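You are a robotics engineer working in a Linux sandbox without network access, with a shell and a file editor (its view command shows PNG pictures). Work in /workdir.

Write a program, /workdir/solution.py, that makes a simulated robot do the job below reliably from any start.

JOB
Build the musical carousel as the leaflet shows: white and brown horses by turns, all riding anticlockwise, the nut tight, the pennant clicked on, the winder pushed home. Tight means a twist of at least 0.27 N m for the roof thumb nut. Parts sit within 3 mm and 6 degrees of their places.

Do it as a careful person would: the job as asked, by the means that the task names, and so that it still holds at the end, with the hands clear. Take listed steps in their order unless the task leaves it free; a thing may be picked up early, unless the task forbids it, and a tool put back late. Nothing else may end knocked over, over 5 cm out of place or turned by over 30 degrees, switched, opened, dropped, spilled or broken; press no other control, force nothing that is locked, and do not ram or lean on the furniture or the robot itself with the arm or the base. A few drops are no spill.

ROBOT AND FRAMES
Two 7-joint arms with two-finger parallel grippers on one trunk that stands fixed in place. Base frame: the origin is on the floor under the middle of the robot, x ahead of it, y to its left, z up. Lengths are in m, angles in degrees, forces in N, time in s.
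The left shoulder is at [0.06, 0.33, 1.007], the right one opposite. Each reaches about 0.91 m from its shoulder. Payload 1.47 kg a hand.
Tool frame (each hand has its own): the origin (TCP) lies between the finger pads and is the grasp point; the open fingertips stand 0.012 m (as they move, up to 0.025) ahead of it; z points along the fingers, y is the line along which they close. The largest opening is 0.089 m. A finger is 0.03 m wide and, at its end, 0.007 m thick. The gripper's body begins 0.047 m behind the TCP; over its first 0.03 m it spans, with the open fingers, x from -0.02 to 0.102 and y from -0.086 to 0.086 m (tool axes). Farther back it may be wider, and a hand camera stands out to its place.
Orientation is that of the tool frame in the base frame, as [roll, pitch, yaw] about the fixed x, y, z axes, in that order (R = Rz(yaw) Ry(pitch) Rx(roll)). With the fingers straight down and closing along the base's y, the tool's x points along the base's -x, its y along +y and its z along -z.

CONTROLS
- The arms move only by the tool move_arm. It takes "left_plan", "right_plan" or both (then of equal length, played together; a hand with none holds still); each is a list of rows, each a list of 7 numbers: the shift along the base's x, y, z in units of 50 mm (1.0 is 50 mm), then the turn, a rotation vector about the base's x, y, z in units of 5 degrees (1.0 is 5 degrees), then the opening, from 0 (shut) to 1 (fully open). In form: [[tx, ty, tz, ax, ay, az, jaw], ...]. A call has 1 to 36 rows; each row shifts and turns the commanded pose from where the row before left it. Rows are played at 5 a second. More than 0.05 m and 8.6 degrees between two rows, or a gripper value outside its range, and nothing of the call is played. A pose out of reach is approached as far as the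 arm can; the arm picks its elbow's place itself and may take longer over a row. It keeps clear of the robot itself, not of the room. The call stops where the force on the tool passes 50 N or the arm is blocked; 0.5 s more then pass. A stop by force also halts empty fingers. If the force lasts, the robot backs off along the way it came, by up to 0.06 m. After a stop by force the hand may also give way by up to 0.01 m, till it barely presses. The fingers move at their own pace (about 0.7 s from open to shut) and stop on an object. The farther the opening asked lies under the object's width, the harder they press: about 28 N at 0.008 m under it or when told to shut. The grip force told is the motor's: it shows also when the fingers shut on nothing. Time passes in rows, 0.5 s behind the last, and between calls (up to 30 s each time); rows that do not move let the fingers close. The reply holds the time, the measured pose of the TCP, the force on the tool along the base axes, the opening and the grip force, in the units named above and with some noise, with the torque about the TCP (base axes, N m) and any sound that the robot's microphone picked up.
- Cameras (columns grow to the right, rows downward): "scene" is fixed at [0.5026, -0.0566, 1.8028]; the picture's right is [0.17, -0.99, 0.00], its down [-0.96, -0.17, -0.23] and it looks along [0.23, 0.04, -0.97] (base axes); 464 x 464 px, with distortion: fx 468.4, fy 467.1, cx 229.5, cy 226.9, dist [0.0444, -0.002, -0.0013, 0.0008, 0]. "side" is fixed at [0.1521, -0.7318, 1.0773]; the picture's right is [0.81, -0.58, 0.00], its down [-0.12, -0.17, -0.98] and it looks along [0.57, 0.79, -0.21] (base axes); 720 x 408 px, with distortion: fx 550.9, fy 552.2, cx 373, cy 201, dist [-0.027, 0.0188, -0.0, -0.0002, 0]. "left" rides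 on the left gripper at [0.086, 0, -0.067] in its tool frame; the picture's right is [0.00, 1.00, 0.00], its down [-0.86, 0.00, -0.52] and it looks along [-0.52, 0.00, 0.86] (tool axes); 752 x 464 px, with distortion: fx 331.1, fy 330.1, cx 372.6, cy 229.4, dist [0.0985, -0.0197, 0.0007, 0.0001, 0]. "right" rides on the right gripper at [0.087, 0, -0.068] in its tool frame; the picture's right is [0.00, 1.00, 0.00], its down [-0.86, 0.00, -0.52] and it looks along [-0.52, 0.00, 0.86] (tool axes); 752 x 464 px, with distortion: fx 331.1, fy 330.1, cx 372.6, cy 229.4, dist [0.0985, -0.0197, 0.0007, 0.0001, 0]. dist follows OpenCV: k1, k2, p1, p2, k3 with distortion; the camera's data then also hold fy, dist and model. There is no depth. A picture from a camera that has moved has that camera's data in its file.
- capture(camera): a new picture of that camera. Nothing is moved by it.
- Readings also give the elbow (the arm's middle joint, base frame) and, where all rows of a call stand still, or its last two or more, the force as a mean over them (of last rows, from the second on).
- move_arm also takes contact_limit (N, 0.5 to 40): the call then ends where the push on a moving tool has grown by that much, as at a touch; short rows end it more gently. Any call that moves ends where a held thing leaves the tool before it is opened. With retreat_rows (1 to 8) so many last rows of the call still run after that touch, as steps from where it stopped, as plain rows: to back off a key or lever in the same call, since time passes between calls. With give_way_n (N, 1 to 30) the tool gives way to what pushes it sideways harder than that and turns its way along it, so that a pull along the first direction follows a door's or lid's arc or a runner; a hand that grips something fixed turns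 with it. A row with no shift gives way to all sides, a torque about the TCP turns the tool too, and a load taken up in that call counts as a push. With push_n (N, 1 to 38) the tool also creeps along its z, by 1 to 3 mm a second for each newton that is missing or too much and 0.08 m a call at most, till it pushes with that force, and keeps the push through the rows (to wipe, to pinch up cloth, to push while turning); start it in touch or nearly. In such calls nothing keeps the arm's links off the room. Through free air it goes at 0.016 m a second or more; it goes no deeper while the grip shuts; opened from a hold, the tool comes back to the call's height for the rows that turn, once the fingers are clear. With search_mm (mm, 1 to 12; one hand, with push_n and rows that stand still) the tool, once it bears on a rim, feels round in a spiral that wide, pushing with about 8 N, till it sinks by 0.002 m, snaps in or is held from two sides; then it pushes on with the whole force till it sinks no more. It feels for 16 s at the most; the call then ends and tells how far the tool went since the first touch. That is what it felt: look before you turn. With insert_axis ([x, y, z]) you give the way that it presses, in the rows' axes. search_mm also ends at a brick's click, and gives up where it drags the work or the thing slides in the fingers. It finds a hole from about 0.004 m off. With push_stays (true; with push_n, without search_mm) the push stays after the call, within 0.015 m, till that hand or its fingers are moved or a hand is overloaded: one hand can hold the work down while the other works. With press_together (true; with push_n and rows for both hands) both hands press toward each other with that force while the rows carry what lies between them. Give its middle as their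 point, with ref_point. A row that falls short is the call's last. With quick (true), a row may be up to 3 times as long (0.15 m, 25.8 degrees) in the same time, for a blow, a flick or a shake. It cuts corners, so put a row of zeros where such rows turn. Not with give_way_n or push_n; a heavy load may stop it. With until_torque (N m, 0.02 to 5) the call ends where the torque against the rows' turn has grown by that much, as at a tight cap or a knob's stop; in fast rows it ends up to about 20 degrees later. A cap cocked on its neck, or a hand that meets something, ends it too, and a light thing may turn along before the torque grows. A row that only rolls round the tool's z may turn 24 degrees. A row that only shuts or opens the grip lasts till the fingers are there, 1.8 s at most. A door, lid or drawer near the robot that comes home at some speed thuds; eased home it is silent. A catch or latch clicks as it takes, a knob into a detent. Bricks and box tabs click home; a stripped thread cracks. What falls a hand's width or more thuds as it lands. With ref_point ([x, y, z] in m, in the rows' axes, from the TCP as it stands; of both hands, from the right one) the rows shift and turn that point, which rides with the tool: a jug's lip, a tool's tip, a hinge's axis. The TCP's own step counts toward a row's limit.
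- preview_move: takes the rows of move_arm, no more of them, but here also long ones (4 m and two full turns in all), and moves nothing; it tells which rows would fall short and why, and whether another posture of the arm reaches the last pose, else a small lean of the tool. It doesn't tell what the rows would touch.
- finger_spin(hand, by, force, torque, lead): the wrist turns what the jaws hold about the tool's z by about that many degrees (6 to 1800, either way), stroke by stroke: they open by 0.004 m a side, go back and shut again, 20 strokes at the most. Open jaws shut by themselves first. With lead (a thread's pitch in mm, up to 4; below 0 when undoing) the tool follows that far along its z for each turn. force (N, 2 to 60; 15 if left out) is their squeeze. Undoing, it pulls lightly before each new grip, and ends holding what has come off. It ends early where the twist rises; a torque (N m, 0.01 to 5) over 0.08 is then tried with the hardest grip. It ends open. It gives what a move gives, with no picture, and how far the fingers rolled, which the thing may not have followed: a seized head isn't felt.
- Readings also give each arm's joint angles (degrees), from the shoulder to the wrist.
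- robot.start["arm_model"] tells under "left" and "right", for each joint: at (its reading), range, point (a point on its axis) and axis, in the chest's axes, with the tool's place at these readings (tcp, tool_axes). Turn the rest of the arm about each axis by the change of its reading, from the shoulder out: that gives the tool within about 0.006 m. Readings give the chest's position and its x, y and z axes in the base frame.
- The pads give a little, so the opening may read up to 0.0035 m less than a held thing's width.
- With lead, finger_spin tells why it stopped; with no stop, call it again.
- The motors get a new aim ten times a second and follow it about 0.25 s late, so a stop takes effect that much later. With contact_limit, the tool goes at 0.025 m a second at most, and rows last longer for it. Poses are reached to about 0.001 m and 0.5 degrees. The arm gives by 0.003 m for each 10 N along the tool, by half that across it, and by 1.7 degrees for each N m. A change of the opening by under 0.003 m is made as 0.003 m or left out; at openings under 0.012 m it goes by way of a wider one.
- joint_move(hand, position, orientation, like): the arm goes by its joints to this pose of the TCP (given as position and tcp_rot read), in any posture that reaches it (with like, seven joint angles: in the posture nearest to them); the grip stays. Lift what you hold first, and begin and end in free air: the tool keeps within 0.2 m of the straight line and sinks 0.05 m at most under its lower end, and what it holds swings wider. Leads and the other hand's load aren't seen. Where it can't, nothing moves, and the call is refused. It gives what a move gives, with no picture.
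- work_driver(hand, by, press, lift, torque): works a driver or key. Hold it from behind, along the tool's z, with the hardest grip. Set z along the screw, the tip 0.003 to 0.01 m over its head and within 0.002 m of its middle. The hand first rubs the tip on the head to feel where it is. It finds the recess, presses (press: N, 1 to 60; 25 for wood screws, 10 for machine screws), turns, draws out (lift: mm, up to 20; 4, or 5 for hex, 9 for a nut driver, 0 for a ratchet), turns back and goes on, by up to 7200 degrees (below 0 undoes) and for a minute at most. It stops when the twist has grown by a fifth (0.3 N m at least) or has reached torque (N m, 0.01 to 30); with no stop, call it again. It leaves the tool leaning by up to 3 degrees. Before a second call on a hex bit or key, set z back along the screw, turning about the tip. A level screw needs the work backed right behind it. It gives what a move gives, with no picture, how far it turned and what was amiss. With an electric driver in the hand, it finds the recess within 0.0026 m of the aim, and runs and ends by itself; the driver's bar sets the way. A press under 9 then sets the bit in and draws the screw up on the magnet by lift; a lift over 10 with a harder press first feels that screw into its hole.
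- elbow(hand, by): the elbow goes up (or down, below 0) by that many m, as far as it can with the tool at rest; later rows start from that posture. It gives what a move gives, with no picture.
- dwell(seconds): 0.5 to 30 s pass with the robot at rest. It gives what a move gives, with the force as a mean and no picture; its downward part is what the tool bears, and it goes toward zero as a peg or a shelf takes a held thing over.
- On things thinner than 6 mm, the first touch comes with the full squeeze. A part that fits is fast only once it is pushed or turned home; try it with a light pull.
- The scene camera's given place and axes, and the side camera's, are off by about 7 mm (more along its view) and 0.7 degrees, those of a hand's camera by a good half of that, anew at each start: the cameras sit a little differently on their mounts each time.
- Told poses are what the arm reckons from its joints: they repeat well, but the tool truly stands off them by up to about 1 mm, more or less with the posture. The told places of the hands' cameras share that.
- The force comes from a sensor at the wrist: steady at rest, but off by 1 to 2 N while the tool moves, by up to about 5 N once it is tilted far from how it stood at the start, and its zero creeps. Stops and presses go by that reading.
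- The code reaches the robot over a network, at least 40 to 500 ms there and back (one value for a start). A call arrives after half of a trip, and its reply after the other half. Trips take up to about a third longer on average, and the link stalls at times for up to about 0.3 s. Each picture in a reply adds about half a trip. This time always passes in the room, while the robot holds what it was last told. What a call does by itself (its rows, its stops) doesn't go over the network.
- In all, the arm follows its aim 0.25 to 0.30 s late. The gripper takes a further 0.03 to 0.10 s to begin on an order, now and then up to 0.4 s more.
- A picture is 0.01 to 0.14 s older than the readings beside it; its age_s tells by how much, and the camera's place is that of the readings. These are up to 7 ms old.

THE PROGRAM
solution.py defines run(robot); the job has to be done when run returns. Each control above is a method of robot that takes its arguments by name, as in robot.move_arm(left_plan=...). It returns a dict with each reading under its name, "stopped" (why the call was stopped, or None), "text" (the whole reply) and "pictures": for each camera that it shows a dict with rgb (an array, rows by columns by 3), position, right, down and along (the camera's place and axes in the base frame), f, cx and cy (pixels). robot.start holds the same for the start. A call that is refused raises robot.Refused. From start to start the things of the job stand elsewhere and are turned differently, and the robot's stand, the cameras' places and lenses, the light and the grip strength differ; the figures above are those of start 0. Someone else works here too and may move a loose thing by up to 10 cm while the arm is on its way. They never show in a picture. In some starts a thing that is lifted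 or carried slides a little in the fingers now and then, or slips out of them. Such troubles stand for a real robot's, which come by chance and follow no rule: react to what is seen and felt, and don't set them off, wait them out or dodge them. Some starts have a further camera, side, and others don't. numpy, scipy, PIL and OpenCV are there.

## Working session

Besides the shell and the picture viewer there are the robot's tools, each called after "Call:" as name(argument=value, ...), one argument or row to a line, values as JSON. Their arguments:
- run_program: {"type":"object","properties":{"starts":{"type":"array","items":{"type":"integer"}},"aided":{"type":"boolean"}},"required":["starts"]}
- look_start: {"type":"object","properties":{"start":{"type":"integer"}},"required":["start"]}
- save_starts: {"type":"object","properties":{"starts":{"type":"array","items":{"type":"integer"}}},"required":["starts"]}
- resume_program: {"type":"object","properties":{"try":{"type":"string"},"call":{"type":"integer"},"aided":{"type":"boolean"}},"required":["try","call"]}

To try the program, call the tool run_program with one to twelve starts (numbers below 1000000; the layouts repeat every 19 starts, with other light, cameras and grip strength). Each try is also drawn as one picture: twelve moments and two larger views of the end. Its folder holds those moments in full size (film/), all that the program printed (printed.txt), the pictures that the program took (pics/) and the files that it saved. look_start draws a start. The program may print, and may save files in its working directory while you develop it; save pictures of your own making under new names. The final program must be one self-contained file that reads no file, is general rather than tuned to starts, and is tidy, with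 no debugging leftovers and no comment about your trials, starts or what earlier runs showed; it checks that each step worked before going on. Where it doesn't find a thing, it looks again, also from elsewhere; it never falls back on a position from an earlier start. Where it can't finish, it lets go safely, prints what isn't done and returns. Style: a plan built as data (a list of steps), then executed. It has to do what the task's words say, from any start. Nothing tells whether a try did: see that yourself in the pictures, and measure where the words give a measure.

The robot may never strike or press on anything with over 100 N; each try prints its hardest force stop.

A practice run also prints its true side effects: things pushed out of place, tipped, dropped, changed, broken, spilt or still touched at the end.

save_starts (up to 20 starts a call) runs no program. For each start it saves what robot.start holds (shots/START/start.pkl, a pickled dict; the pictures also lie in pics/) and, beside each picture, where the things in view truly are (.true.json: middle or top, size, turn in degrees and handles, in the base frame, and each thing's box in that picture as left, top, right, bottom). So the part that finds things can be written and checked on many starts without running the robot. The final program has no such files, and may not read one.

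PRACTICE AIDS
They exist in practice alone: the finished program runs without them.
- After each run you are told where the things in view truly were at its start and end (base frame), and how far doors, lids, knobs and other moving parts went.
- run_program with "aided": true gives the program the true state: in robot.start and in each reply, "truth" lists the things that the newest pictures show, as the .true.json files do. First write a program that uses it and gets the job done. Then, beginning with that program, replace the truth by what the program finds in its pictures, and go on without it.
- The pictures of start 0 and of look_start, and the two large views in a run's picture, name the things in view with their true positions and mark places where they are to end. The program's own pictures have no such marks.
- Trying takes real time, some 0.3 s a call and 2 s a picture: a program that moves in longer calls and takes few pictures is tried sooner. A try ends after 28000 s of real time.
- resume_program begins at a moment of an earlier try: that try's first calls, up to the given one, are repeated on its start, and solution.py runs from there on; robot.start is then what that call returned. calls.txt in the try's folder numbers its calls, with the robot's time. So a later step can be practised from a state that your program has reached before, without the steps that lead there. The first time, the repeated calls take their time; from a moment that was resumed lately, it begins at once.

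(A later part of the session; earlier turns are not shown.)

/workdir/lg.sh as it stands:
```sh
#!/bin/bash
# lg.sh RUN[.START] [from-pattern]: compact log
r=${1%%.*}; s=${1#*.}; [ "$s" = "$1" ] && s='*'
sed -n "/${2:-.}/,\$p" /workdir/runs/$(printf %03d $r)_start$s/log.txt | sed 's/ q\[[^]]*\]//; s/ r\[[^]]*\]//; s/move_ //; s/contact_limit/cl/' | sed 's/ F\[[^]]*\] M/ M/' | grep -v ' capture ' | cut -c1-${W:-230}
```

```bash
cd /workdir; cat src/g_steps.py
```

```text
# ---------------------------------------------------------------- the steps

PITCH, THREAD = 1 * MM, 6.6 * MM
SNUG, TIGHT, AMPLE = 0.12, 0.27, 0.36
HEAVIEST = 3
CENTRED, RIDING = (6, 6, 3), (10, 10, 4)
PLATFORM_SEAT = shift(z=55 * MM) @ turn(z=-90)
LEAN_FORWARD = shift(z=6 * MM) @ turn(y=2.5, z=-1) @ shift(z=-6 * MM)


@dataclass
class Step:
    """An action on a part, whose seat is entered for `depth` mm against `way`; both are in the base's frame.

    Once it sits, the hand turns with it about the base's axis by `wheel` degrees.
    """
    action: Callable
    part: str
    base: str
    seat: np.ndarray
    depth: float
    grips: list
    way: tuple = (0, 0, 1)
    wheel: int = 0

    def __str__(self):
        return f"{self.action.__name__.replace('_', ' ')} the {self.part}"

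    def seats(self, part, base):
        """The seat with its cost, turned in ways that make no difference to the part; best as it came."""
        lying = yaw_of(part.pose) - yaw_of(base.pose @ self.seat if part.parent else base.pose)
        nearest = lying - wrap(lying, part.period) if part.period else lying
        return [(4 * abs(count), self.seat @ turn(z=nearest + count * (part.period or 30)))
                for count in ((0, -1, 1) if part.period < 360 else (0,))]

    def before(self, seat, gap=6):
        """The part's pose `gap` mm short of where it begins to go in."""
        return shift(*np.array(self.way) * (self.depth + gap) * MM) @ seat


class Detour(Step):
    """Sets a part down on the board so that it can be taken better; its `seat` is a list of costs and poses."""

    def seats(self, part, base):
        return [(cost, inv(base.pose) @ pose) for cost, pose in self.seat]


class Detours:
    """Ways to get a part that lies awkwardly to where its step can take it."""

    YAWS = range(-150, 181, 30)

    def __init__(self, bench, step):
        self.bench, self.step, self.part = bench, step, bench.named(step.part)
        self.others = [thing for thing in bench.things[1:] if thing is not self.part]
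        self.tree = KDTree(np.concatenate([apply(thing.pose, thing.surface)[:, :2] for thing in self.others]))
        self.home = bench.board.pose if self.part.home is None else self.part.home
        places, self.spots = bench.felt_grid(-0.05, 0.01).reshape(-1, 3)[:, :2], []
        nearby = bench.edge + 0.14, self.part.middle[1]
        room = np.minimum(self.tree.query(places)[0], 0.1) - np.abs(places - nearby) @ (0.25, 0.06)
        room[norm(places - self.part.middle[:2]) < 0.04] = -1
        for _ in range(8):
            self.spots.append(shift(*(places[room.argmax()] - self.home[:2, 3])) @ self.home)
            room[norm(places - self.spots[-1][:2, 3]) < 0.08] = -1

    def best(self):
        """A step that sets it upright, or else lays it in the open, best where it can be set upright from."""
        for step in filter(self.possible, self.upright()):
            return step
        laying, lying = self.in_the_open(), self.part.pose
        if not choose_grip(self.bench, laying, self.bench.hands):
            raise NoGrip(f"no hand can take the {self.part.name} as it lies")
        for step in filter(self.possible, (replace(laying, seat=[seat]) for seat in laying.seat)):
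            self.part.pose = step.seat[0][1]
            promising = any(map(self.possible, self.upright()))
            self.part.pose = lying
            if promising:
                return step
        return laying

    def possible(self, step):
        """Whether a hand has a grip for the step, and a free way to carry the part."""
        bench, part, choice = self.bench, self.part, choose_grip(self.bench, step, self.bench.hands)
        if not choice:
            return False
        hand, grip, seat = map(copy, choice)
        hand.told, hand.width = LIFT @ part.pose @ grip.tool, grip.width
        hand.held = Body(part.name, part.solids, inv(grip.tool))
        goal = hand.bringing(bench.named(step.base).pose @ step.before(seat))
        return hand.route(goal, bench.obstacles(choice[0], [part, *bench.hands]), bench.edge) is not None

    def handy(self, spot):
        """Whether its own step could take the part from this spot."""
        lying, self.part.pose = self.part.pose, spot
        choice, self.part.pose = choose_grip(self.bench, self.step, self.bench.hands), lying
        return bool(choice)

    def tipped(self, angle):
        """The part resting on the felt, tipped by the angle toward where it is tipped now."""
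        return self.part.resting(turn(*angle * unit(np.cross(self.part.pose[2, :3], UP))))

    def to(self, seats, depth=0):
        return Detour(Task.set_down, self.part.name, "board", seats, depth, grips_as_it_lies(self.part))

    def to_felt(self, seats):
        return self.to([(cost, seat) for cost, seat in seats
                        if self.tree.query(apply(seat, self.part.surface)[:, :2])[0].min() > 8 * MM])

    def upright(self):
        """Steps that bring it onto a free stand, or else right into its socket; without a stand, onto the felt."""
        part, tilt = self.part, tilt_of(self.part.pose)
        feet = np.array([thing.pose[:3, 3] for thing in self.others if isinstance(thing, Part) and not thing.fallen])
        free = [stand.pose @ shift(z=part.raised) for stand in self.bench.stands
                if stand.solids is part.stand and norm(feet - stand.pose[:3, 3]).min() > 0.01]
        if part.stand is HOLDER:
            yield self.to([(abs(yaw) / 45, pose @ turn(z=yaw)) for pose in free for yaw in self.YAWS], depth=13)
            yield replace(self.step, action=Task.set_in, grips=grips_as_it_lies(part), wheel=0)
        elif part.stand:
            yield self.to([(0, pose) for pose in free])
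        else:
            leans = [lean for lean in (0, 8, 16, 24) if lean <= tilt / 2] + [90] * int(tilt > 140)
            spots = filter(self.handy, (self.home, *self.spots))
            seats = [(abs(yaw) / 45 * (part.period == 360) + 3 * norm((spot - self.home)[:3, 3]), spot @ turn(z=yaw))
                     for spot, yaw in product(spots, self.YAWS) if part.period < 360 or self.handy(spot @ turn(z=yaw))]
            yield self.to_felt((cost + min(lean, 50) / 10, seat @ self.tipped(lean))
                               for cost, seat in seats for lean in leans)

    def in_the_open(self):
        lie = self.tipped(90 * (tilt_of(self.part.pose) > 30))
        return self.to_felt((2 + rank / 4, spot @ turn(z=yaw) @ lie) for rank, spot in enumerate(self.spots)
                            for yaw in self.YAWS)


class Task:
    """One go at a step, which may use the share `leeway` of the job's tolerances."""

    def __init__(self, bench, step, leeway=1.0):
        self.bench, self.step, self.leeway = bench, step, leeway
        self.part, self.base, self.drum = map(bench.named, (step.part, step.base, "drum"))
        self.seat, self.hand, self.watcher, self.grip, self.came_from = step.seat, None, None, None, None

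    @property
    def goal(self):
        return self.base.pose @ self.seat

    @property
    def way(self):
        return self.base.pose[:3, :3] @ self.step.way

    @property
    def to_go(self):
        return (self.part.pose[:3, 3] - self.goal[:3, 3]) @ self.way

    @property
    def entered(self):
        beside = norm((self.part.pose - self.goal)[:3, 3] - self.to_go * self.way)
        return beside < 5 * MM and self.to_go < (self.step.depth - 4) * MM

    def advance(self, distance, **options):
        return self.hand.move(shift(*-self.way * distance) @ self.hand.pose, **options)

    def before(self, gap=6):
        """The tool's pose that has the part `gap` mm short of where it begins to go in."""
        return self.hand.bringing(self.base.pose @ self.step.before(self.seat, gap))

    def attempt(self):
        for part in (self.drum, self.part):
            if part.pose is None:
                raise Trouble(f"the {part.name} is not to be found")
        try:
            self.step.action(self)
        except Trouble:
            checkpoint("trouble")
            with suppress(Trouble):
                self.give_up()
            raise

    # ------------------------------------------------------------ taking and leaving

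    def unroll(self):
        """Takes a winder in its bush as lying level, so that the fingers come to it level."""
        if self.step.seat is IN_BUSH and self.part.parent:
            self.part.local = shift(self.to_go) @ IN_BUSH

    def choose(self, *hands):
        self.unroll()
        choice = choose_grip(self.bench, self.step, hands)
        if not choice:
            raise NoGrip(f"no hand can take the {self.part.name} as it lies")
        self.hand, self.grip, self.seat = choice
        self.watcher = self.bench.other(self.hand)
        log("STEP", self.step, self.hand.side, "heading %.0f tilt %.0f" % (heading_of(self.grip.tool), 180 - tilt_of(self.grip.tool)), fmt(self.grip.tool))

    def reach(self):
        """Looks at the part from near, and brings the open fingers round it; gives the force on the free hand."""
        bench, hand, part, grip = self.bench, self.hand, self.part, self.grip
        if not self.watcher.held:
            bench.park(self.watcher)
        hand.opening = max(grip.wide, 0.05)
        bench.travel(hand, part.pose @ grip.tool @ BACK_OFF)
        was = part.pose
        view = bench.look(hand, part, self.drum)
        log("TAKE", part.name, fmt(inv(was) @ part.pose), "err", fmt(inv(hand.told) @ hand.pose), scores(bench, [view])); near(part)
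        bench.expect_all_in_place([view])
        self.unroll()
        hand.opening = grip.wide
        hand.move(part.pose @ grip.tool @ shift(z=-0.035), pace=0.01)
        idle = hand.read("force")
        if not hand.feel(part.pose @ grip.tool):
            raise Trouble(f"the fingers met something beside the {part.name}")
        hand.settle(part.pose @ grip.tool)
        return idle

    def squeeze(self):
        self.hand.jaws(0)
        if not -4 * MM < self.hand.width - self.grip.width < 2.5 * MM:
            raise Trouble(f"the fingers didn't get hold of the {self.part.name}")

    def grasp(self):
        """Takes hold of the part; gives the force on the free hand."""
        idle = self.reach()
        self.squeeze()
        self.hand.held, self.hand.gripped = self.part, self.hand.width
        return idle

    def carry(self):
        """Takes the part and brings it before its seat, where the other hand looks on."""
        idle = self.grasp()
        hand, part = self.hand, self.part
        off = inv(hand.pose) @ part.pose @ self.grip.tool
        self.came_from, part.parent = part.pose, hand
        part.local = shift(off[0, 3], 0, off[2, 3]) @ turn(y=rotvec(off)[1]) @ inv(self.grip.tool)
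        if not self.entered:
            hand.move(LIFT @ hand.pose, pace=0.008)
            if (idle - hand.read("force"))[2] > HEAVIEST:
                raise Trouble(f"the {part.name} is caught on something")
            self.bench.travel(hand, self.before())
        self.bench.watch(self.watcher, part.pose[:3, 3])
        checkpoint("lined " + part.name)

    def fetch(self):
        """Chooses a grip and carries the part; one that lies awkwardly is first set down better."""
        for _ in range(4):
            with suppress(NoGrip):
                self.choose(*self.bench.hands)
                return self.carry()
            if self.part.parent:
                self.judge(0)
            Task(self.bench, Detours(self.bench, self.step).best()).attempt()
        raise Trouble(f"the {self.part.name} can't be set upright")

    def let_go(self):
        self.hand.held = None
        self.hand.jaws(self.grip.loose)
        self.hand.move(self.hand.pose @ BACK_OFF, pace=0.015, pause=2)

    def leave(self, **limits):
        """Lets go and checks in the pictures that the part sits in its place."""
        self.part.attach(self.base)
        self.let_go()
        if not self.seen_seated():
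            raise Trouble(f"the {self.part.name} isn't to be seen in its place")
        self.judge(self.leeway, **limits)

    def seen_seated(self, presumed=False):
        """Finds the part in its seat with both hands' cameras; if it isn't there, it counts as loose."""
        bench, part, believed = self.bench, self.part, self.part.pose
        part.parent, part.local = self.base, self.step.seat
        views = bench.look_with(bench.hands, self.base)
        refit(views, part, bench.things)
        for _ in range(2):
            fit(views, [part], [Free(part, 2, (2, 2, 4 * bool(part.period)))], bench.things, (6, 3, 2))
        log("LEFT", part.name, fmt(inv(self.step.seat) @ part.local), scores(bench, views)); near(part, self.base)
        if has_gone(views, part, bench.things) if presumed else agreement(views, part, bench.things) < SEEN:
            part.parent, part.local = None, believed
        return bool(part.parent)

    def inspect(self):
        """Looks for the part in its seat from two sides."""
        for hand in self.bench.hands:
            self.bench.watch(hand, apply(self.goal, self.part.surface.mean(axis=0)))
        return self.seen_seated(presumed=self.part.parent is self.base)

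    def take_stock(self):
        """After a mishap: frees the hands, looks for the part in its seat and then over all the board."""
        self.bench.stand_back()
        if self.drum.pose is not None:
            self.inspect()
            self.bench.stand_back()
        self.bench.review()

    def judge(self, leeway, shifts=3, turns=6):
        """Holds the part against a share of these limits: mm along its own axes, and degrees about them."""
        off = inv(self.step.seat) @ self.part.local
        distance, angle = off[:3, 3] / MM, rotvec(off)
        share = max(norm(distance / shifts), norm(angle / turns))
        if share > leeway:
            raise Shortfall(f"the {self.part.name} sits {norm(distance):.1f} mm and {norm(angle):.1f} degrees off",
                            bearable=share < 1)

    def give_up(self):
        """Sets a part that is still held down where it came from, unless it is in its seat already."""
        hand, part = self.hand, self.part
        if hand and part.parent is hand:
            try:
                if not self.entered and self.withdraw(0.012):
                    with suppress(Trouble):
                        self.bench.park(self.watcher)
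                        self.bench.travel(hand, hand.bringing(shift(z=0.02) @ self.came_from))
                    if hand.held:
                        hand.feel(shift(z=(self.came_from - part.pose)[2, 3]) @ hand.pose)
            finally:
                part.attach(None)

    # ------------------------------------------------------------ finding the way in

    def sight(self):
        """Finds the held part and its base in the pictures of both hands."""
        bench, part, base = self.bench, self.part, self.base
        was, base_was = part.local, base.pose
        views = bench.look_with((self.hand, self.watcher))
        refit(views, part, bench.things)
        fit(views, [base], [base.free(0.3)], bench.things, (10, 6, 3))
        fit(views, [part, base], [part.free(0.5), base.free(0.3), Free(views[1], 0.3, 0)], bench.things, (3, 2))
        log("SIGHT", fmt(inv(was) @ part.local), "base", fmt(inv(base_was) @ base.pose), [round(float(agreement([v], p, bench.things)), 2) for p in (part, base) for v in views]); near(part)

    def line_up(self):
        """Brings the part right before the mouth of its seat, or square with it if it is in already."""
        hand = self.hand
        self.sight()
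        if hand.clearance(hand.bringing(self.goal), hand.width, self.bench.obstacles(hand, [self.watcher])) < -MM:
            raise Trouble(f"the {self.part.name} has shifted too far in the fingers")
        gap = self.to_go / MM - self.step.depth if self.entered else 2.5
        hand.settle(self.before(gap), self.part.local[:3, 3])

    def enter(self):
        """Sets the part into the mouth of its seat; where it lands on the rim, aims anew and feels round."""
        for tries in range(1, 13):
            self.line_up()
            if not self.entered:
                self.advance(self.to_go - (self.step.depth - 4.7) * MM, pace=0.0015, contact_limit=1.5, pause=1)
            log("PECK", fmt(inv(self.goal) @ self.part.pose))
            balks = 0
            while balks < 3 and self.to_go > (self.step.depth - 4) * MM:
                before = self.to_go
                self.advance(1.3 * MM, pace=0.0007)
                balks += before - self.to_go < 0.5 * MM
                log("COAX", fmt(inv(self.goal) @ self.part.pose), self.hand.read("force"))
            if tries % 4 == 0 and self.to_go > (self.step.depth - 2.5) * MM:
                self.hand.play([STILL] * 2, push_n=2, search_mm=3, insert_axis=(-self.way).tolist())
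                log("SEARCH", fmt(inv(self.goal) @ self.part.pose))
            if self.entered:
                return
            self.withdraw((self.step.depth + 6) * MM - self.to_go)
        raise Trouble(f"the {self.part.name} doesn't find its way in")

    def withdraw(self, distance):
        """Draws the part back from its seat; tells whether it came freely."""
        goal = shift(*self.way * distance) @ self.hand.pose
        self.advance(-2 * MM, pause=1)
        return self.hand.feel(goal)

    def lower(self):
        """Slides the part on till it touches its seat."""
        for _ in range(8):
            if self.to_go > 0.015:
                self.advance(min(self.to_go - 0.008, 0.06), pace=0.005, contact_limit=2.5, pause=2)
        for gap in (0, 1.5, 1.5, 2.5, 3.5, 3.5):
            if self.to_go < gap * MM:
                return
            self.advance(min(self.to_go, 0.015) + 3 * MM, pace=0.002, contact_limit=2.5, pause=2)
            log("AT", fmt(inv(self.goal) @ self.part.pose))
        raise Trouble(f"the {self.part.name} sticks short of its seat")

    def twist(self, angle, axis, spin=8.0, pause=3, **options):
        """Turns the hand clockwise about the upright through a point."""
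        count = int(np.ceil(abs(angle) / spin))
        return self.hand.play([[0, 0, 0, 0, 0, -angle / count / 5]] * count + [STILL] * pause,
                              ref_point=(axis - self.hand.pose[:3, 3]).tolist(), **options)

    # ------------------------------------------------------------ the actions

    def set_in(self):
        self.fetch()
        self.enter()
        self.lower()
        self.leave()

    def set_down(self):
        """Stands a part in a holder or sets it on the felt, and finds how it has settled there."""
        bench, part = self.bench, self.part
        self.choose(*bench.hands)
        self.carry()
        if self.step.depth:
            self.enter()
        else:
            self.line_up()
        self.lower()
        part.attach(None)
        part.fallen = tilt_of(part.pose) > 45
        if 5 < tilt_of(self.goal) < 45:
            part.pose = shift(*part.pose[:2, 3], bench.board.pose[2, 3]) @ turn(z=yaw_of(part.pose))
        self.let_go()
        views = [bench.look(each) for each in bench.hands]
        if refit(views, part, bench.things) < SEEN:
            raise Trouble(f"the {part.name} didn't stay as it was set down")
        log("DOWN", part.name, fmt(part.pose), scores(bench, views)); near(part)

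    def push_home(self):
        """Slides the winder in by small steps, till the light drum gives way with it."""
        self.fetch()
        for _ in range(4):
            if not self.entered:
                self.line_up()
            while self.to_go > -0.7 * MM:
                before, stride = self.to_go, np.clip(self.to_go + MM, 2 * MM, 3.5 * MM)
                self.advance(stride, pace=0.0009, pause=1)
                self.bench.look(self.watcher, self.drum)
                log("AT", fmt(inv(self.goal) @ self.part.pose), fmt(self.drum.pose))
                if before - self.to_go < stride / 4:
                    break
            if self.to_go < 1.5 * MM:
                return self.leave(turns=30)
            self.advance(self.to_go - (self.step.depth + 6) * MM, pace=0.005, pause=2)
        raise Trouble("the winder doesn't find its way in")

    def mount(self):
        """Sets a horse in and by it turns the platform square with the drum.

        It is left leaning forward in its socket, since one that leans sideways swings round in time.
        """
        self.fetch()
        self.enter()
        self.lower()
        hand, platform = self.hand, self.base
        while platform.wheeled < self.step.wheel:
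            self.twist(-30, platform.pose[:3, 3], spin=1.2, pause=0)
            platform.local, platform.wheeled = platform.local @ turn(z=30), platform.wheeled + 30
        self.sight()
        log("ASKEW", fmt(platform.local), fmt(inv(self.goal) @ self.part.pose))
        platform.local = shift(*platform.local[:2, 3]) @ PLATFORM_SEAT @ turn(z=platform.wheeled)
        hand.settle(hand.bringing(self.goal @ LEAN_FORWARD), self.part.local[:3, 3])
        self.leave(turns=RIDING)

    def straighten(self):
        """Mounts a horse anew if it has swung round while the others were mounted."""
        if not self.inspect():
            raise Trouble(f"the {self.part.name} has left its socket")
        try:
            self.judge(self.leeway, turns=RIDING)
        except Shortfall:
            self.mount()

    def screw_on(self):
        """Starts the nut on its thread and runs it down, stroke by stroke, till it is snug."""
        self.fetch()
        hand, nut, seated = self.hand, self.part, self.goal[2, 3]
        pressing = dict(push_n=5, insert_axis=[0, 0, -1], until_torque=SNUG)
        self.enter()
        place = shift(z=min(self.to_go, THREAD)) @ self.goal
        axis, stroke = place[:3, 3], easy_stroke(hand, place, self.grip, 96)
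        log("STROKE", axis * 1000, [round(heading_of(place @ p)) for p in stroke]); checkpoint("on thread")
        stops = bool(self.twist(-self.step.wheel, axis, spin=2.5, **pressing))
        hand.held, nut.parent, nut.local = None, self.drum, shift(z=axis[2] - seated) @ self.seat
        for _ in range(40):
            hand.jaws(self.grip.loose)
            hand.move(shift(z=3 * MM) @ hand.pose, pause=1)
            if stops > 2 * (axis[2] > seated + 2.5 * MM):
                log("SNUG", axis * 1000, fmt(self.drum.pose))
                return self.leave(shifts=CENTRED)
            hand.circle(axis, place @ stroke[-1])
            self.squeeze()
            start, spin = hand.pose, 8 if axis[2] > seated + 1.5 * MM else 3
            if self.twist(6 * len(stroke) - 6, axis, spin, **pressing):
                stops += 1
                continue
            # The hand gives way to the nut, so the stroke's fixed point is the spindle's true place.
            motion, stops = hand.pose @ inv(start), 0
            axis[:2] += 0.7 * np.linalg.solve(np.eye(2) - motion[:2, :2], (apply(motion, axis) - axis)[:2])
            axis[2] = max(axis[2] + PITCH * yaw_of(motion) / 360, seated)
        raise Trouble("the nut doesn't come snug")

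    def wring(self, axis):
        """Twists the nut by small steps, till the fingers have slipped by one of its flats; gives the torque."""
        hand, idle, twists = self.hand, [], [0]
        for _ in range(4):
            hand.play([STILL])
            idle.append(hand.torque_about(axis))
        hand.jaws(0)
        while 3 * len(twists) <= -self.step.wheel and np.mean(twists[-2:]) < AMPLE:
            self.twist(3, axis, pause=0)
            twists.append(hand.torque_about(axis) - np.mean(idle))
        log("TWISTS", np.array(twists), hand.read("grip_force"))
        self.twist(-2, axis, pause=0)
        hand.jaws(self.grip.wide)
        return np.convolve(twists, (0.5, 0.5)).max()

    def tighten(self):
        """Twists the nut tight, while the other hand holds the drum by its winder."""
        steady, nut, peak = Task(self.bench, HOLD_WINDER), self.part, 0
        steady.choose(*self.bench.hands)
        steady.grasp()
        self.choose(steady.watcher)
        self.reach()
        for enough in (AMPLE, AMPLE - 0.03, TIGHT):
            peak = max(peak, self.wring(nut.pose[:3, 3]))
            self.bench.look(self.hand, self.drum); truth("nut", "l drum", "l roof")
            self.hand.circle(nut.pose[:3, 3], nut.pose @ self.grip.tool)
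            if peak >= enough:
                break
        steady.let_go()
        self.leave(shifts=CENTRED)
        if peak < TIGHT:
            raise Shortfall(f"the fingers slip on the nut at {peak:.2f} N m")

    def click_on(self):
        """Presses on the pennant's shoulder, harder each time, till it is heard to snap on."""
        self.choose(*self.bench.hands)
        self.reach()
        hand = self.hand
        hand.jaws(self.grip.width)
        self.advance(6 * MM, pace=0.0015, contact_limit=2, pause=1)
        for force in (15, 27, 38, 38):
            hand.play([STILL] * 10, push_n=force, insert_axis=[0, 0, -1])
            clicked = any("snap" in each.heard for each in self.bench.hands)
            log("PRESS", force, clicked)
            if clicked:
                break
        hand.move(shift(z=0.004 + force * 0.7 * MM) @ hand.pose, pace=0.01, pause=1)
        hand.move(self.part.pose @ self.grip.tool, pace=0.005, contact_limit=2)
        self.leave(shifts=CENTRED)
        if not clicked:
            raise Shortfall("the pennant doesn't click")

    def level(self):
        """Nudges the winder's wings with both fingers' slanting ends, which lays it level."""
        self.choose(*self.bench.hands)
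        self.reach()
        self.bench.watch(self.watcher, self.part.pose[:3, 3])
        start = self.hand.pose
        self.advance(16 * MM, pace=0.001, contact_limit=2.5, pause=1)
        log("LEVEL", (self.hand.pose - start)[:3, 3] * 1000, self.hand.read("force"))
        self.hand.move(shift(z=8 * MM) @ self.hand.pose, pace=0.002)
        self.leave(turns=(5, 30, 30))
```

```bash
cd /workdir; sed -n 150,401p src/c_vision.py
```

```text
        telling = (own != other) & ~np.isin(other, (ANY, MIRROR, HOLE))
        beside = shades[:, inner + offset]
        quality *= (0.3 + 0.7 * likeness(beside, own)) * (1 - 0.5 * telling * likeness(beside, other))
    choice = (quality * np.exp(-0.5 * (steps[inner] / reach) ** 2)).argmax(axis=1)
    at = inner[choice]
    before, here, after = slope[rows, at - 1], slope[rows, at], slope[rows, at + 1]
    fine = np.clip(0.5 * (after - before) / np.maximum(2 * here - before - after, 1e-6), -0.5, 0.5)
    outline.found = pixels + (steps[at] + 0.5 * fine)[:, None] * outline.normals
    outline.weights = quality[rows, choice]


class Free:
    """Lets a fit change a pose: a body's, a camera's mount or a view's jitter.

    The spreads (mm and degrees) say how far it may well be off, along and about the
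    axes of `about`, a frame given relative to the pose.
    """

    def __init__(self, thing, shifts, turns, about=np.eye(4)):
        self.thing, self.about = thing, about
        self.field = {Camera: "mount", View: "jitter"}.get(type(thing), "local")
        self.spread = np.r_[np.ones(3) * shifts * MM, np.radians(np.ones(3) * turns)]
        self.first, self.change = getattr(thing, self.field), np.zeros(6)

    def move(self, step):
        self.change += step
        change = self.change * self.spread
        motion = shift(*change[:3]) @ turn(*np.degrees(change[3:]))
        setattr(self.thing, self.field, self.first @ self.about @ motion @ inv(self.about))

    def effect(self, outline, places, gradient):
        """How the outline's points move across their edges for each unit of change."""
        if outline.body.rides_on(self.thing):
            frame, sign = self.thing.pose @ self.about, 1
        elif self.thing is outline.view or self.thing is outline.view.camera:
            frame, sign = outline.view.pose @ self.about, -1
        else:
            return np.zeros((len(places), 6))
        axes = frame[:3, :3] @ turn(*np.degrees(-self.change[3:] * self.spread[3:]))[:3, :3]
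        moment = np.cross(places - frame[:3, 3], gradient)
        return sign * np.c_[gradient @ axes, moment @ axes] * self.spread


def fit(views, bodies, frees, others=(), reaches=(8, 5, 3, 2), density=4.0):
    """Moves the free poses till the bodies' outlines lie on the pictures' edges."""
    outlines = []
    for reach in reaches:
        outlines = [outline_of(view, body, [*bodies, *others], density)
                    for view in views for body in bodies]
        outlines = [outline for outline in outlines if len(outline.points)]
        for outline in outlines:
            match_edges(outline, reach)
        for tolerance in (0.7 * reach, 0.4 * reach, 0.25 * reach):
            matrix = np.eye(6 * len(frees))
            pull = -np.concatenate([free.change for free in frees])
            for outline in outlines:
                places = apply(outline.body.pose, outline.points)
                moved = outline.view.project(places[:, None] + 1e-5 * np.eye(3))
                moved -= outline.view.project(places)[:, None]
                gradient = (moved * outline.normals[:, None]).sum(axis=2) / 1e-5
                effect = np.hstack([free.effect(outline, places, gradient) for free in frees])
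                misses = outline.misses()
                doubt = (0.5 ** 2 + (0.2 * MM * norm(gradient)) ** 2) * max(1, len(misses) / 25)
                weights = outline.weights / (1 + (misses / tolerance) ** 2) ** 2 / doubt
                matrix += effect.T @ (effect * weights[:, None])
                pull += effect.T @ (weights * misses)
            for free, step in zip(frees, np.linalg.solve(matrix, pull).reshape(-1, 6)):
                free.move(step)
    return outlines


def edge_marks(views, body, others):
    """From 0 to 1 for each point of the body's outline: whether the pictures show it where it should be."""
    marks = [np.zeros(0)]
    for view in views:
        outline = outline_of(view, body, others, 2.5)
        if len(outline.points):
            match_edges(outline, 2)
            marks.append(np.minimum(outline.weights / 0.4, 1) / (1 + (outline.misses() / 1.3) ** 4))
    return np.concatenate(marks)


def agreement(views, body, others):
    """From 0 to 1: how surely the pictures show the body."""
    marks = edge_marks(views, body, others)
    return marks.sum() / (len(marks) + 3)


def has_gone(views, body, others, least=GONE):
    """Whether the pictures show the body's place well, but not the body."""
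    marks = edge_marks(views, body, others)
    return (marks.sum() + 15) / (len(marks) + 15) < least


def refit(views, part, others):
    """Fits a part that may have shifted or swung by more than its edges' spacing; gives its agreement."""
    believed, tried = part.local, []
    nudges = [*np.random.default_rng(0).normal(0, 1.2, (14, 6)), *np.outer((-8, -6, -4, -2, 2, 4, 6, 8), np.eye(6)[5])]
    for nudge, off, reaches in [(0, 1, (3, 2)), (0, 3, (10, 6, 3, 2)), *[(n, 4, (10, 6, 3, 2)) for n in nudges]]:
        part.local = believed
        free = part.free(off)
        free.move(nudge)
        fit(views, [part], [free], others, reaches)
        tried.append((agreement(views, part, others) + 0.04 * (not tried), part.local))
        if len(tried) >= 2 and max(score for score, _ in tried) > 0.68:
            break
    score, best = max(tried, key=lambda each: each[0])
    part.local = best if score > SEEN else believed
    log("REFIT", np.array([s for s, _ in tried]))
    if part.solids is PENNANT:
        swivel(views, part, others)
    return score


def swivel(views, part, things):
    """Turns a nearly round part to where most edges show, of itself and of what rides on it."""
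    believed, evidence = part.local, {}
    for yaw in range(-180, 180, 2):
        part.local = believed @ turn(z=yaw)
        marks = np.concatenate([edge_marks(views, thing, things) for thing in things if thing.rides_on(part)])
        evidence[yaw] = (marks - SEEN).sum() - min(0.8 * abs(yaw), 11)
    part.local = believed @ turn(z=max(evidence, key=evidence.get))


def best_views(views, point, count=4):
    """The views that show the point from nearest."""
    return sorted(views, key=lambda view: norm(view.eye - point) - view.shows(view.project(point), 20))[:count]


def marks_of(body, lie, telling=False):
    """Points of each colour that show when the body lies so; those of the commonest colour first.

    Telling marks are those that show which way the body is turned.
    """
    richness, surface = 10 if telling else 1, apply(lie, body.surface)
    lying, turned = ([Body(body.name, body.solids, turn(z=yaw) @ lie)] for yaw in (0, 0.4 * body.period))
    random, points, colours = np.random.default_rng(0), [], []
    for eye in np.array([(0, 0, 1), (1, 0, 1), (0, 1, 1), (-1, 0, 1), (0, -1, 1)]):
        rays = unit(random.uniform(surface.min(axis=0), surface.max(axis=0), (400 * richness, 3)) - eye)
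        depth, colour, _ = cast(lying, eye, rays)
        plain = ~np.isin(colour, (ANY, MIRROR, HOLE))
        if telling:
            plain &= colour != cast(turned, eye, rays)[1]
        points.append(eye + rays[plain] * depth[plain, None])
        colours.append(colour[plain])
    points, colours = np.concatenate(points), np.concatenate(colours)
    counts = np.sqrt(richness * np.bincount(colours)).astype(int)
    chosen = np.concatenate([random.permutation(np.flatnonzero(colours == colour))[:counts[colour]]
                             for colour in np.argsort(-counts)])
    return points[chosen], colours[chosen]


class Search:
    """Looks for a body's colours in those parts of the pictures that the known bodies leave open."""

    def __init__(self, views, known):
        self.maps = []
        for view in views:
            pixels = np.indices(view.image.shape[1::-1]).T[::4, ::4]
            free = cast(known + view.fingers, view.eye, view.rays(pixels))[2] < 0
            free = cv2.erode(free.reshape(pixels.shape[:2]).astype(np.float32), None)
            self.maps.append((view, view.shades(view.image), free))

    def support(self, points, colours):
        """From 0 to 1, for each row of points: how well the pictures show them in these colours."""
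        total, seen = 0, 0.4 * len(colours)
        for view, shades, free in self.maps:
            pixels = view.project(points)
            shown = view.shows(pixels) * sample(free, pixels / 4)
            total += (likeness(sample(shades, pixels), colours) * shown).sum(axis=1)
            seen += shown.sum(axis=1)
        return total / seen

    def scan(self, points, colours, places, yaws):
        """The best support and its yaw for each place."""
        scores = np.array([self.support(places[:, None] + apply(turn(z=yaw), points), colours) for yaw in yaws])
        return scores.max(axis=0), yaws[scores.argmax(axis=0)]

    def guesses(self, body, lie, grid, yaws, count=3):
        """The best supported poses of the body, lying so at one of a grid of places."""
        points, colours = marks_of(body, lie)
        main = points[colours == colours[0]]
        anchor = main[norm(main - main.mean(axis=0)).argmin()]
        size = np.ptp(points[:, :2], axis=0).min()
        grid = grid[::1 + int(size / 0.08), ::1 + int(size / 0.08)].reshape(-1, 3)
        rough = np.concatenate([self.support(some[:, None] + anchor * UP, colours[:1])
                                for some in np.array_split(grid, 4)])
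        places = grid[np.argsort(-rough)[:min(int(300 + 6000 * size), 20 + (rough > 0.4 * rough.max()).sum())]]
        scores, turned = self.scan(points - anchor + anchor * UP, colours, places, yaws)
        for _ in range(count):
            best = scores.argmax()
            origin = places[best] - apply(turn(z=turned[best]), anchor - anchor * UP)
            scores[norm(places - places[best]) < max(size, 30 * MM)] = 0
            around = grid[np.argsort(norm(grid - origin))[:80]]
            fine, yaw = self.scan(points, colours, around, yaws if count > 1 else turned[best] + np.arange(-5, 6, 5))
            yield fine.max(), shift(*around[fine.argmax()]) @ turn(z=yaw[fine.argmax()]) @ lie

    def spots(self, body, grid, count=2):
        """The places of a grid over which most of the body's colours are to be seen."""
        size, amount = np.ptp(body.surface, axis=0).max() / norm(grid[0, 1, :2] - grid[0, 0, :2]), 0
        for colour in np.unique(marks_of(body, np.eye(4))[1]):
            shown = np.max([[self.support(row[:, None] + height * UP, [colour]) for row in grid]
                            for height in (0.005, 0.012, 0.02, 0.03)], axis=0)
            amount += np.sqrt(gaussian_filter(shown ** 3, size / 6))
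        for _ in range(count):
            best = np.unravel_index(amount.argmax(), amount.shape)
            amount[norm(grid - grid[best]) < 0.06] = 0
            yield grid[best]

    def likely_turns(self, body):
        """The body's pose, turned on the spot in the few ways that the pictures support best."""
        if not body.period:
            return [body.pose]
        place = shift(*body.pose[:3, 3])
        points, colours = marks_of(body, inv(place) @ body.pose, telling=True)
        turns = np.array([place @ turn(z=yaw) for yaw in range(0, body.period, 2)])
        support = self.support(np.array([apply(turned, points) for turned in turns]), colours)
        peaks = (support == maximum_filter1d(support, 21, mode="wrap")) & (support > 0.88 * support.max())
        return turns[peaks][np.argsort(-support[peaks])[:3]] @ inv(place) @ body.pose


def felt_patches(view):
    """The poses of patches of one colour that have the felt's size."""
    cell = 4 * MM
    y, x = np.meshgrid(np.arange(-0.9, 0.9, cell), np.arange(0, 1.3, cell))
    pixels = view.project(np.stack([x, y, np.full_like(x, FELT_HEIGHT)], axis=-1))
    tints = view.shades(cv2.blur(sample(view.image, pixels), (2, 2)))[..., 1:]
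    left = view.shows(pixels)
    for _ in range(8):
        values, counts = np.unique((tints[left] / 0.03).round(), axis=0, return_counts=True)
        same = view.shows(pixels) & (norm(tints - 0.03 * values[counts.argmax()]) < 0.09)
        left &= ~same
        solid = cv2.morphologyEx(same.astype(np.uint8), cv2.MORPH_OPEN, np.ones((3, 3)))
        labels = cv2.connectedComponents(solid)[1]
        if labels.any():
            patch = np.argwhere(labels == np.bincount(labels[labels > 0]).argmax())
            (row, column), sides, angle = cv2.minAreaRect(patch.astype(np.float32))
            if np.allclose(np.sort(sides) * cell, np.sort(FELT_SIZE), atol=0.035):
                yaw = wrap(angle + 90 * (sides[0] < sides[1]) + 90, 180) - 90
                yield shift(row * cell, column * cell - 0.9, FELT_HEIGHT) @ turn(z=yaw)


def learn_felt(views, things):
    """Takes the cameras' colour cast from the felt."""
    for camera in {view.camera for view in views}:
        shown = []
        for view in (view for view in views if view.camera is camera):
            rows, columns = np.indices(view.image.shape[:2])[:, ::6, ::6].reshape(2, -1)
            colours = cast(things + view.fingers, view.eye, view.rays(np.c_[columns, rows]))[1]
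            shown.append(view.image[rows, columns][colours == FELT])
        if sum(map(len, shown)) > 50:
            camera.felt = np.log(np.median(np.concatenate(shown), axis=0) + 4)
```

```bash
cd /workdir; cat t27.py; cat off.py; W=200 ./lg.sh 39.85 | sed -n 14,50p
```

```text
from off import *
run,name,first=sys.argv[1],sys.argv[2],int(sys.argv[3])
ns=[n for n in view_numbers(run) if n>first][:int(sys.argv[4]) if len(sys.argv)>4 else 10]
b=load_view(run,ns[-1]).bench; vs=[load_view(run,n,b) for n in ns]; p=b.parts[name]; p.parent=p.pose=None
t=time.time(); print(b.locate(p,vs,True,FAINT),p.pose is not None and fmt(p.pose),p.pose is not None and p.middle,time.time()-t)
import os
os.environ['OMP_NUM_THREADS']='1';os.environ['OPENBLAS_NUM_THREADS']='1'
import glob,pickle,json,time,sys
for _f in sorted(glob.glob('/workdir/src/[a-y]_*.py')): exec(compile(open(_f).read(),_f,'exec'))
np.set_printoptions(precision=2,suppress=True,linewidth=200)
def toolpose(d,h):
    T=shift(*d[h+'_position']); T[:3,:3]=Rotation.from_euler('xyz',d[h+'_tcp_rot'],degrees=True).as_matrix(); return T
def fmt(T): return '[%.2f %.2f %.2f | %.2f %.2f yaw %.2f]'%(*(T[:3,3]*1000),*rotvec(T@turn(z=-yaw_of(T)))[:2],yaw_of(T))
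def draw(view,outlines,sc=2,crop=None,rot=True):
    im=cv2.resize(view.image.astype(np.uint8)[:,:,::-1],None,fx=sc,fy=sc,interpolation=cv2.INTER_CUBIC)
    for o in outlines:
        if o.view is not view: continue
        px=view.project(apply(o.body.pose,o.points))
        ok=(np.abs(o.misses())<1)&(o.weights>0.2) if o.found is not None else np.ones(len(px),bool)
        for p,k in zip((px+.5)*sc-.5,ok): cv2.circle(im,(int(round(p[0])),int(round(p[1]))),1 if sc>1 else 0,(0,255,0) if k else (0,0,255),-1)
    if crop is not None:
        x0,y0,x1,y1=[int(c*sc) for c in crop]; im=cv2.copyMakeBorder(im,1000,1000,1000,1000,0)[y0+1000:y1+1000,x0+1000:x1+1000]
    return im[::-1,::-1] if rot else im
def montage(name,ims,cols):
    H=max(i.shape[0] for i in ims);W=max(i.shape[1] for i in ims)
    ims=[cv2.copyMakeBorder(np.ascontiguousarray(i),0,H-i.shape[0],0,W-i.shape[1],0) for i in ims]
    while len(ims)%cols: ims.append(ims[0]*0)
    cv2.imwrite('/workdir/v/'+name+'.png',np.vstack([np.hstack(ims[i:i+cols]) for i in range(0,len(ims),cols)]))
def ortho(v,o,ex,ey,xr,yr,res,grid=5,gam=0.8):
    xs=np.arange(xr[0],xr[1],res);ys=np.arange(yr[1],yr[0],-res)
    X=np.array(o)+xs[None,:,None]*np.array(ex)*MM+ys[:,None,None]*np.array(ey)*MM
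    im=cv2.remap(v.image[:,:,::-1],v.project(X).astype(np.float32),None,cv2.INTER_CUBIC)
    im=(255*(np.clip(im,0,255)/255)**gam).astype(np.uint8); ov=im.copy()
    for g in np.arange(np.ceil(xr[0]/grid),xr[1]/grid)*grid:
        u=int(round((g-xr[0])/res)); cv2.line(ov,(u,0),(u,len(ys)),(255,255,0),1); cv2.putText(im,'%d'%g,(u-8,10),0,0.35,(0,255,0),1)
    for g in np.arange(np.ceil(yr[0]/grid),yr[1]/grid)*grid:
        w=int(round((yr[1]-g)/res)); cv2.line(ov,(0,w),(len(xs),w),(255,255,0),1); cv2.putText(im,'%d'%g,(0,w+3),0,0.35,(0,255,0),1)
    return cv2.addWeighted(im,0.8,ov,0.2,0)
def sideview(v,T,xr,yr,res,grid=5):
    d=T[:3,3]-v.eye; ex=unit(np.cross(d,T[:3,2])); return ortho(v,T[:3,3],ex,T[:3,2],xr,yr,res,grid)
def topview(v,T,z,xr,yr,res,grid=5): return ortho(v,apply(T,[0,0,z*MM]),T[:3,0],T[:3,1],xr,yr,res,grid)
class FakeRobot:
    def __init__(s,start): s.start=start
def _restore(b, st):
    b.board.pose = b.leaflet.pose = st['board']; vars(b.overhead).update(st['overhead']); vars(b).update(st['bench'])
    for n, p in st['parts'].items():
        p = dict(p)
        if 'pose' in p: p['local'] = p.pop('pose')
        vars(b.parts[n]).update(p); b.parts[n].parent = {**b.parts, 'left': b.hands[0], 'right': b.hands[1], None: None}[p.get('parent')]
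    b.stands = [Body(n, HOLDER if k else REST, p) for n, k, p in st['stands']]
    for h, d in zip(b.hands, st['hands']):
        vars(h.camera).update(d['camera']); vars(h).update(d['plain']); h.held = d['held'] and b.parts[d['held']]
def bench_of(st):
    b=Bench(FakeRobot({**st['readings'],**st['model']})); _restore(b,st); return b
def rdir(run):
    r=str(run).split('.'); return glob.glob('/workdir/runs/%03d_'%int(r[0])+('start'+r[1] if len(r)>1 else '*'))[0]
def load_state(run,call=None):
    f=sorted(glob.glob(rdir(run)+'/state*.pkl'))[-1] if call is None else rdir(run)+'/state%04d.pkl'%call
    return bench_of(pickle.load(open(f,'rb')))
def load_view(run,n,b=None):
    d=pickle.load(open(rdir(run)+'/view%04d.pkl'%n,'rb')); own=bench_of(d['state']); b=b or own
    pic=dict(d['pic'],rgb=cv2.imdecode(d['png'],1))
    if d['side']=='scene': v=View(pic,b.overhead)
    else:
        i=d['side']=='right'; h=own.hands[i]
        v=View(pic,b.hands[i].camera,[Body('fingers',gripper_solids(round(h.width/MM))[:5],h.pose),own.other(h).gripper,own.other(h).forearm],h.pose@HAND_CAMERA)
    v.bench,v.truth,v.number,v.side=own,d['truth'],n,d['side']; return v
def view_numbers(run): return [int(f[-8:-4]) for f in sorted(glob.glob(rdir(run)+'/view*.pkl'))]
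log=print
def near(*a): pass
def checkpoint(*a): pass
_d=open('/workdir/devtail.py').read(); exec(_d[_d.index('def scores('):])
 #23 r n22 t72 p[646.6 -192.9 959.7] M[0.09 0.41 -0.04] T[-0.04 0. -0.03] w88.8 g0
 #25 r n13 t76 p[500.2 -479.5 1030.4] M[-0.06 0.12 0.08] T[-0.06 0.02 0. ] w88.8 g0
LOCATE drum 0.83/0 0.75/0
LOCATE drum 0.86/0 0.72/0
LOCATE cover 0.88/0
LOCATE platform 0.84/0
LOCATE roof 0.93/0 0.93/0 0.93/0
LOCATE column 0.66/0
LOCATE movement 0.69/0 0.45/0
LOCATE first white horse 0.73/3 0.70/3
LOCATE second white horse 0.70/3
LOCATE first brown horse 0.71/3 0.67/3
LOCATE second brown horse 0.67/3
LOCATE winder 0.55/1
LOCATE nut 0.89/0 0.89/0
LOCATE pennant 0.84/0 0.84/0 0.84/0
CHECKPOINT 25 surveyed cpu 20
STEP set in the movement right heading 180 tilt 25 [-0.48 0.00 39.04 | -0.00 -155.00 yaw 180.00]
 #26 r n24 t99 p[585.9 139. 842.6] M[0.31 0.38 -0.14] T[-0.02 -0.02 0.01] w54.0 g0
TAKE movement [-0.05 0.16 0.00 | 0.00 0.00 yaw 0.39] err [0.12 -1.00 -0.09 | 0.06 0.02 yaw -0.02] cov 67/142 pla 75/266 mov 56/221 win 77/86 nut 77/102
 #28 r n3 t101 p[585.9 149.1 820.2] F[0. 0.1 0.3] T[-0.05 0. 0.01] w54.0 g0
 #29 r n8 {'cl': 4} t104 p[586.3 162.6 788. ] F[-0.1 0.2 0. ] T[-0.04 -0.04 0.01] w54.0 g0
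 #30 r n2 t105 p[585.2 163.7 788.1] F[0.2 0.1 0. ] T[-0.01 0.01 0.03] w54.0 g0
 #31 r n2 t107 p[586.2 163.7 788.1] F[0. 0.1 0.1] T[-0.02 -0.01 0.02] w54.0 g0
 #32 r n2 t109 p[586.3 163.8 788.2] M[0.1 0.04 0.05] T[-0.02 0.01 0.03] w38.8 g28
 #33 r n4 t110 p[586.8 164. 813.5] F[0. 0.1 -0.5] T[-0.03 -0.02 0.01] w38.8 g28
 #34 r n14 t115 p[703.1 -28. 823.1] M[-8.06 4.61 12.24] T[0.04 0.09 0.15] w39.6 g28
CHECKPOINT 34 trouble cpu 21
 #35 r n2 t116 p[703.4 -28.3 823.1] F[-4. 5.8 8.8] T[-0.02 0.15 0.16] w39.2 g28
 #36 r n3 {'cl': 4} t118 p[704. -35.1 826.6] F[-0.4 0.1 -0.6] T[-0.04 -0.03 0.01] w39.2 g28
 #37 r n17 t125 p[585.7 164.7 808.8] M[0.12 0.58 -0.63] T[-0.01 0. 0.02] w39.2 g28
 #38 r n5 {'cl': 4} t127 p[587.1 165. 791.5] F[0.2 0.1 0.2] T[-0.04 -0.01 0.02] w39.2 g28 STOP stopped in row 5 (right hand): touch
 #39 r n1 {'cl': 4} t128 p[586.2 164.4 791.4] F[0.8 0.3 2.4] T[0.01 -0.1 0.01] w39.2 g28
PRINT Once more, since the right hand fell short of its aim.
 #40 l n2 t130 p[500.2 480.2 1030.2] M[-0.32 0.01 -0.25] T[0.02 -0.06 0.01] w88.8 g0
 #41 r n2 t131 p[584.9 164.4 788.5] M[0.11 0.11 0.36] T[-0.02 -0.01 0.02] w47.2 g0
 #42 r n13 {'cl': 8} t135 p[585.2 139.2 843.1] F[0. 0. -0.3] T[0. -0.01 0.01] w47.2 g0
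```

```bash
cd /workdir; sed -n 60,134p src/b_kit.py
```

```text
                   (5.9, 90, BRASS), (2.5, 93.1, BRASS), (2.3, 95.4, BRASS), (0, 95.4)]),
            upright([(-15.8, 56.4), (-19.5, 51), (-16.5, 43.7), (12, 43.1), (16.1, 47), (16.1, 56)],
                    (-5.4, 5.4), coat),
            upright([(7.2, 56), (16.4, 52), (19.9, 70), (16.6, 73.4)], (-5.4, 5.4), coat),
            upright([(16.6, 73.4), (20.4, 71.3), (26.4, 61), (25.5, 58.6), (17.5, 61.9)],
                    (-5.4, 5.4), coat),
            box((-7, 7), (-6.1, 6.1), (48.9, 57.3), saddle),
            upright([(4.1, 58), (8, 58), (16.5, 73), (15.2, 74.8)], (-1.6, 1.6), BRASS),
            upright([(-18, 56), (-18, 52.5), (-24, 51), (-25.7, 54.1)], (-1.7, 1.7), BRASS),
            upright([(-23.1, 53), (-25.8, 53), (-27.2, 42.9), (-24.2, 42.9)], (-1.7, 1.7), BRASS),
            *[upright(leg, (2.2 * s, 4.8 * s), coat) for leg in legs for s in (-1, 1)]]


def across(width, point, frame=np.eye(4), headings=range(0, 360, 5)):
    """A place to hold a part by: its width there (mm), and frames at the point whose y axes span it."""
    return width * MM, np.array([shift(*np.array(point) * MM) @ frame @ turn(z=heading) for heading in headings])


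class Part(Body):
    """A part that looks the same every `period` degrees (0: round), and may lean by `play` degrees in its seat.

    It comes on a `stand`, which has it `raised` so high above its `home` on the felt.  Once it has
    `fallen`, it may lie tipped by up to `tips` degrees, and is taken by one of its `holds`.
    """

    def __init__(self, name, solids, holds=(), period=360, play=0.5, tips=45, stand=None, raised=0.0):
        super().__init__(name, solids)
        self.holds, self.period, self.play, self.tips = holds, period, play, tips
        self.stand, self.raised = stand, raised
        self.home, self.fallen, self.wheeled = None, False, 0

    def resting(self, lie):
        """The turned pose, with the part's middle over the origin and its lowest point level with it."""
        points = apply(lie, self.surface)
        return shift(*-points.mean(axis=0)[:2], -points[:, 2].min()) @ lie

    def lies(self):
        """The ways in which it may lie after a fall, at even steps."""
        for tilt in np.arange(0, self.tips + 1, 22.5):
            count = max(1, round(4 * np.sin(np.radians(tilt))) * self.period // 90)
            for heading in np.arange(count) * self.period / count:
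                yield self.resting(turn(y=tilt) @ turn(z=heading))

    def free(self, off):
        """Its freedom in a fit, some `off` mm from where it is thought: seated, held, fallen or standing."""
        if isinstance(self.parent, Body):
            return Free(self, (0.3, 0.3, 0.2), (self.play, self.play, 3 * bool(self.period)))
        if self.parent:
            pads, axis = inv(self.local) @ shift(z=10 * MM), self.local[:3, 2]
            pads = pads @ turn(y=np.degrees(np.arctan2(axis[0], axis[2])))
            return Free(self, (off, 0.3, off), (0.7, 2 * off, 2 * off * bool(self.period)), pads)
        if self.fallen:
            turns = 2 * off * np.array([1, 1, bool(self.period)])
            return Free(self, off / 2, turns, shift(*self.surface.mean(axis=0)))
        lean = 2 * bool(self.stand)
        return Free(self, (off, off, off / 10), (lean, lean, 2 * off * bool(self.period)))


def kit():
    """The parts by name, the easiest to see first."""
    by_pole = [across(11.8, (0, 0, 85)), across(4.9, (0, 0, 24)), across(4.9, (0, 0, 8))]
    by_sides = [across(39.4, (0, 0, 7), headings=(0, 180)), across(31.4, (0, 0, 4), headings=(90, 270))]
    by_wings = [across(28, (14, 0, 0), headings=(0, 180)), across(5.8, (-5, 0, 0), ALONG_X)]
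    parts = [Part("drum", DRUM, tips=0),
             Part("cover", COVER, [across(23.5, (0, 0, 10))], period=0),
             Part("platform", PLATFORM, [across(23.5, (0, 0, 12))], period=90, play=2),
             Part("roof", ROOF, [across(23.5, (0, 0, 33))], period=60, play=1),
             Part("column", COLUMN, [across(25.5, (0, 0, z)) for z in (65, 43, 20)], period=0, tips=113),
             Part("movement", MOVEMENT, by_sides, tips=180),
             *[Part(f"{which} {coat} horse", horse(*colours), by_pole, play=3, tips=135, stand=HOLDER)
               for coat, colours in (("white", (WHITE, RED)), ("brown", (BROWN, NAVY))) for which in ("first", "second")],
             Part("winder", WINDER, by_wings, play=2, tips=90, stand=REST, raised=15 * MM),
             Part("nut", NUT, [across(23.5, (0, 0, 6))], period=0, tips=158),
             Part("pennant", PENNANT, [across(12.8, (0, 0, 6))], tips=135)]
    return {part.name: part for part in parts}
```

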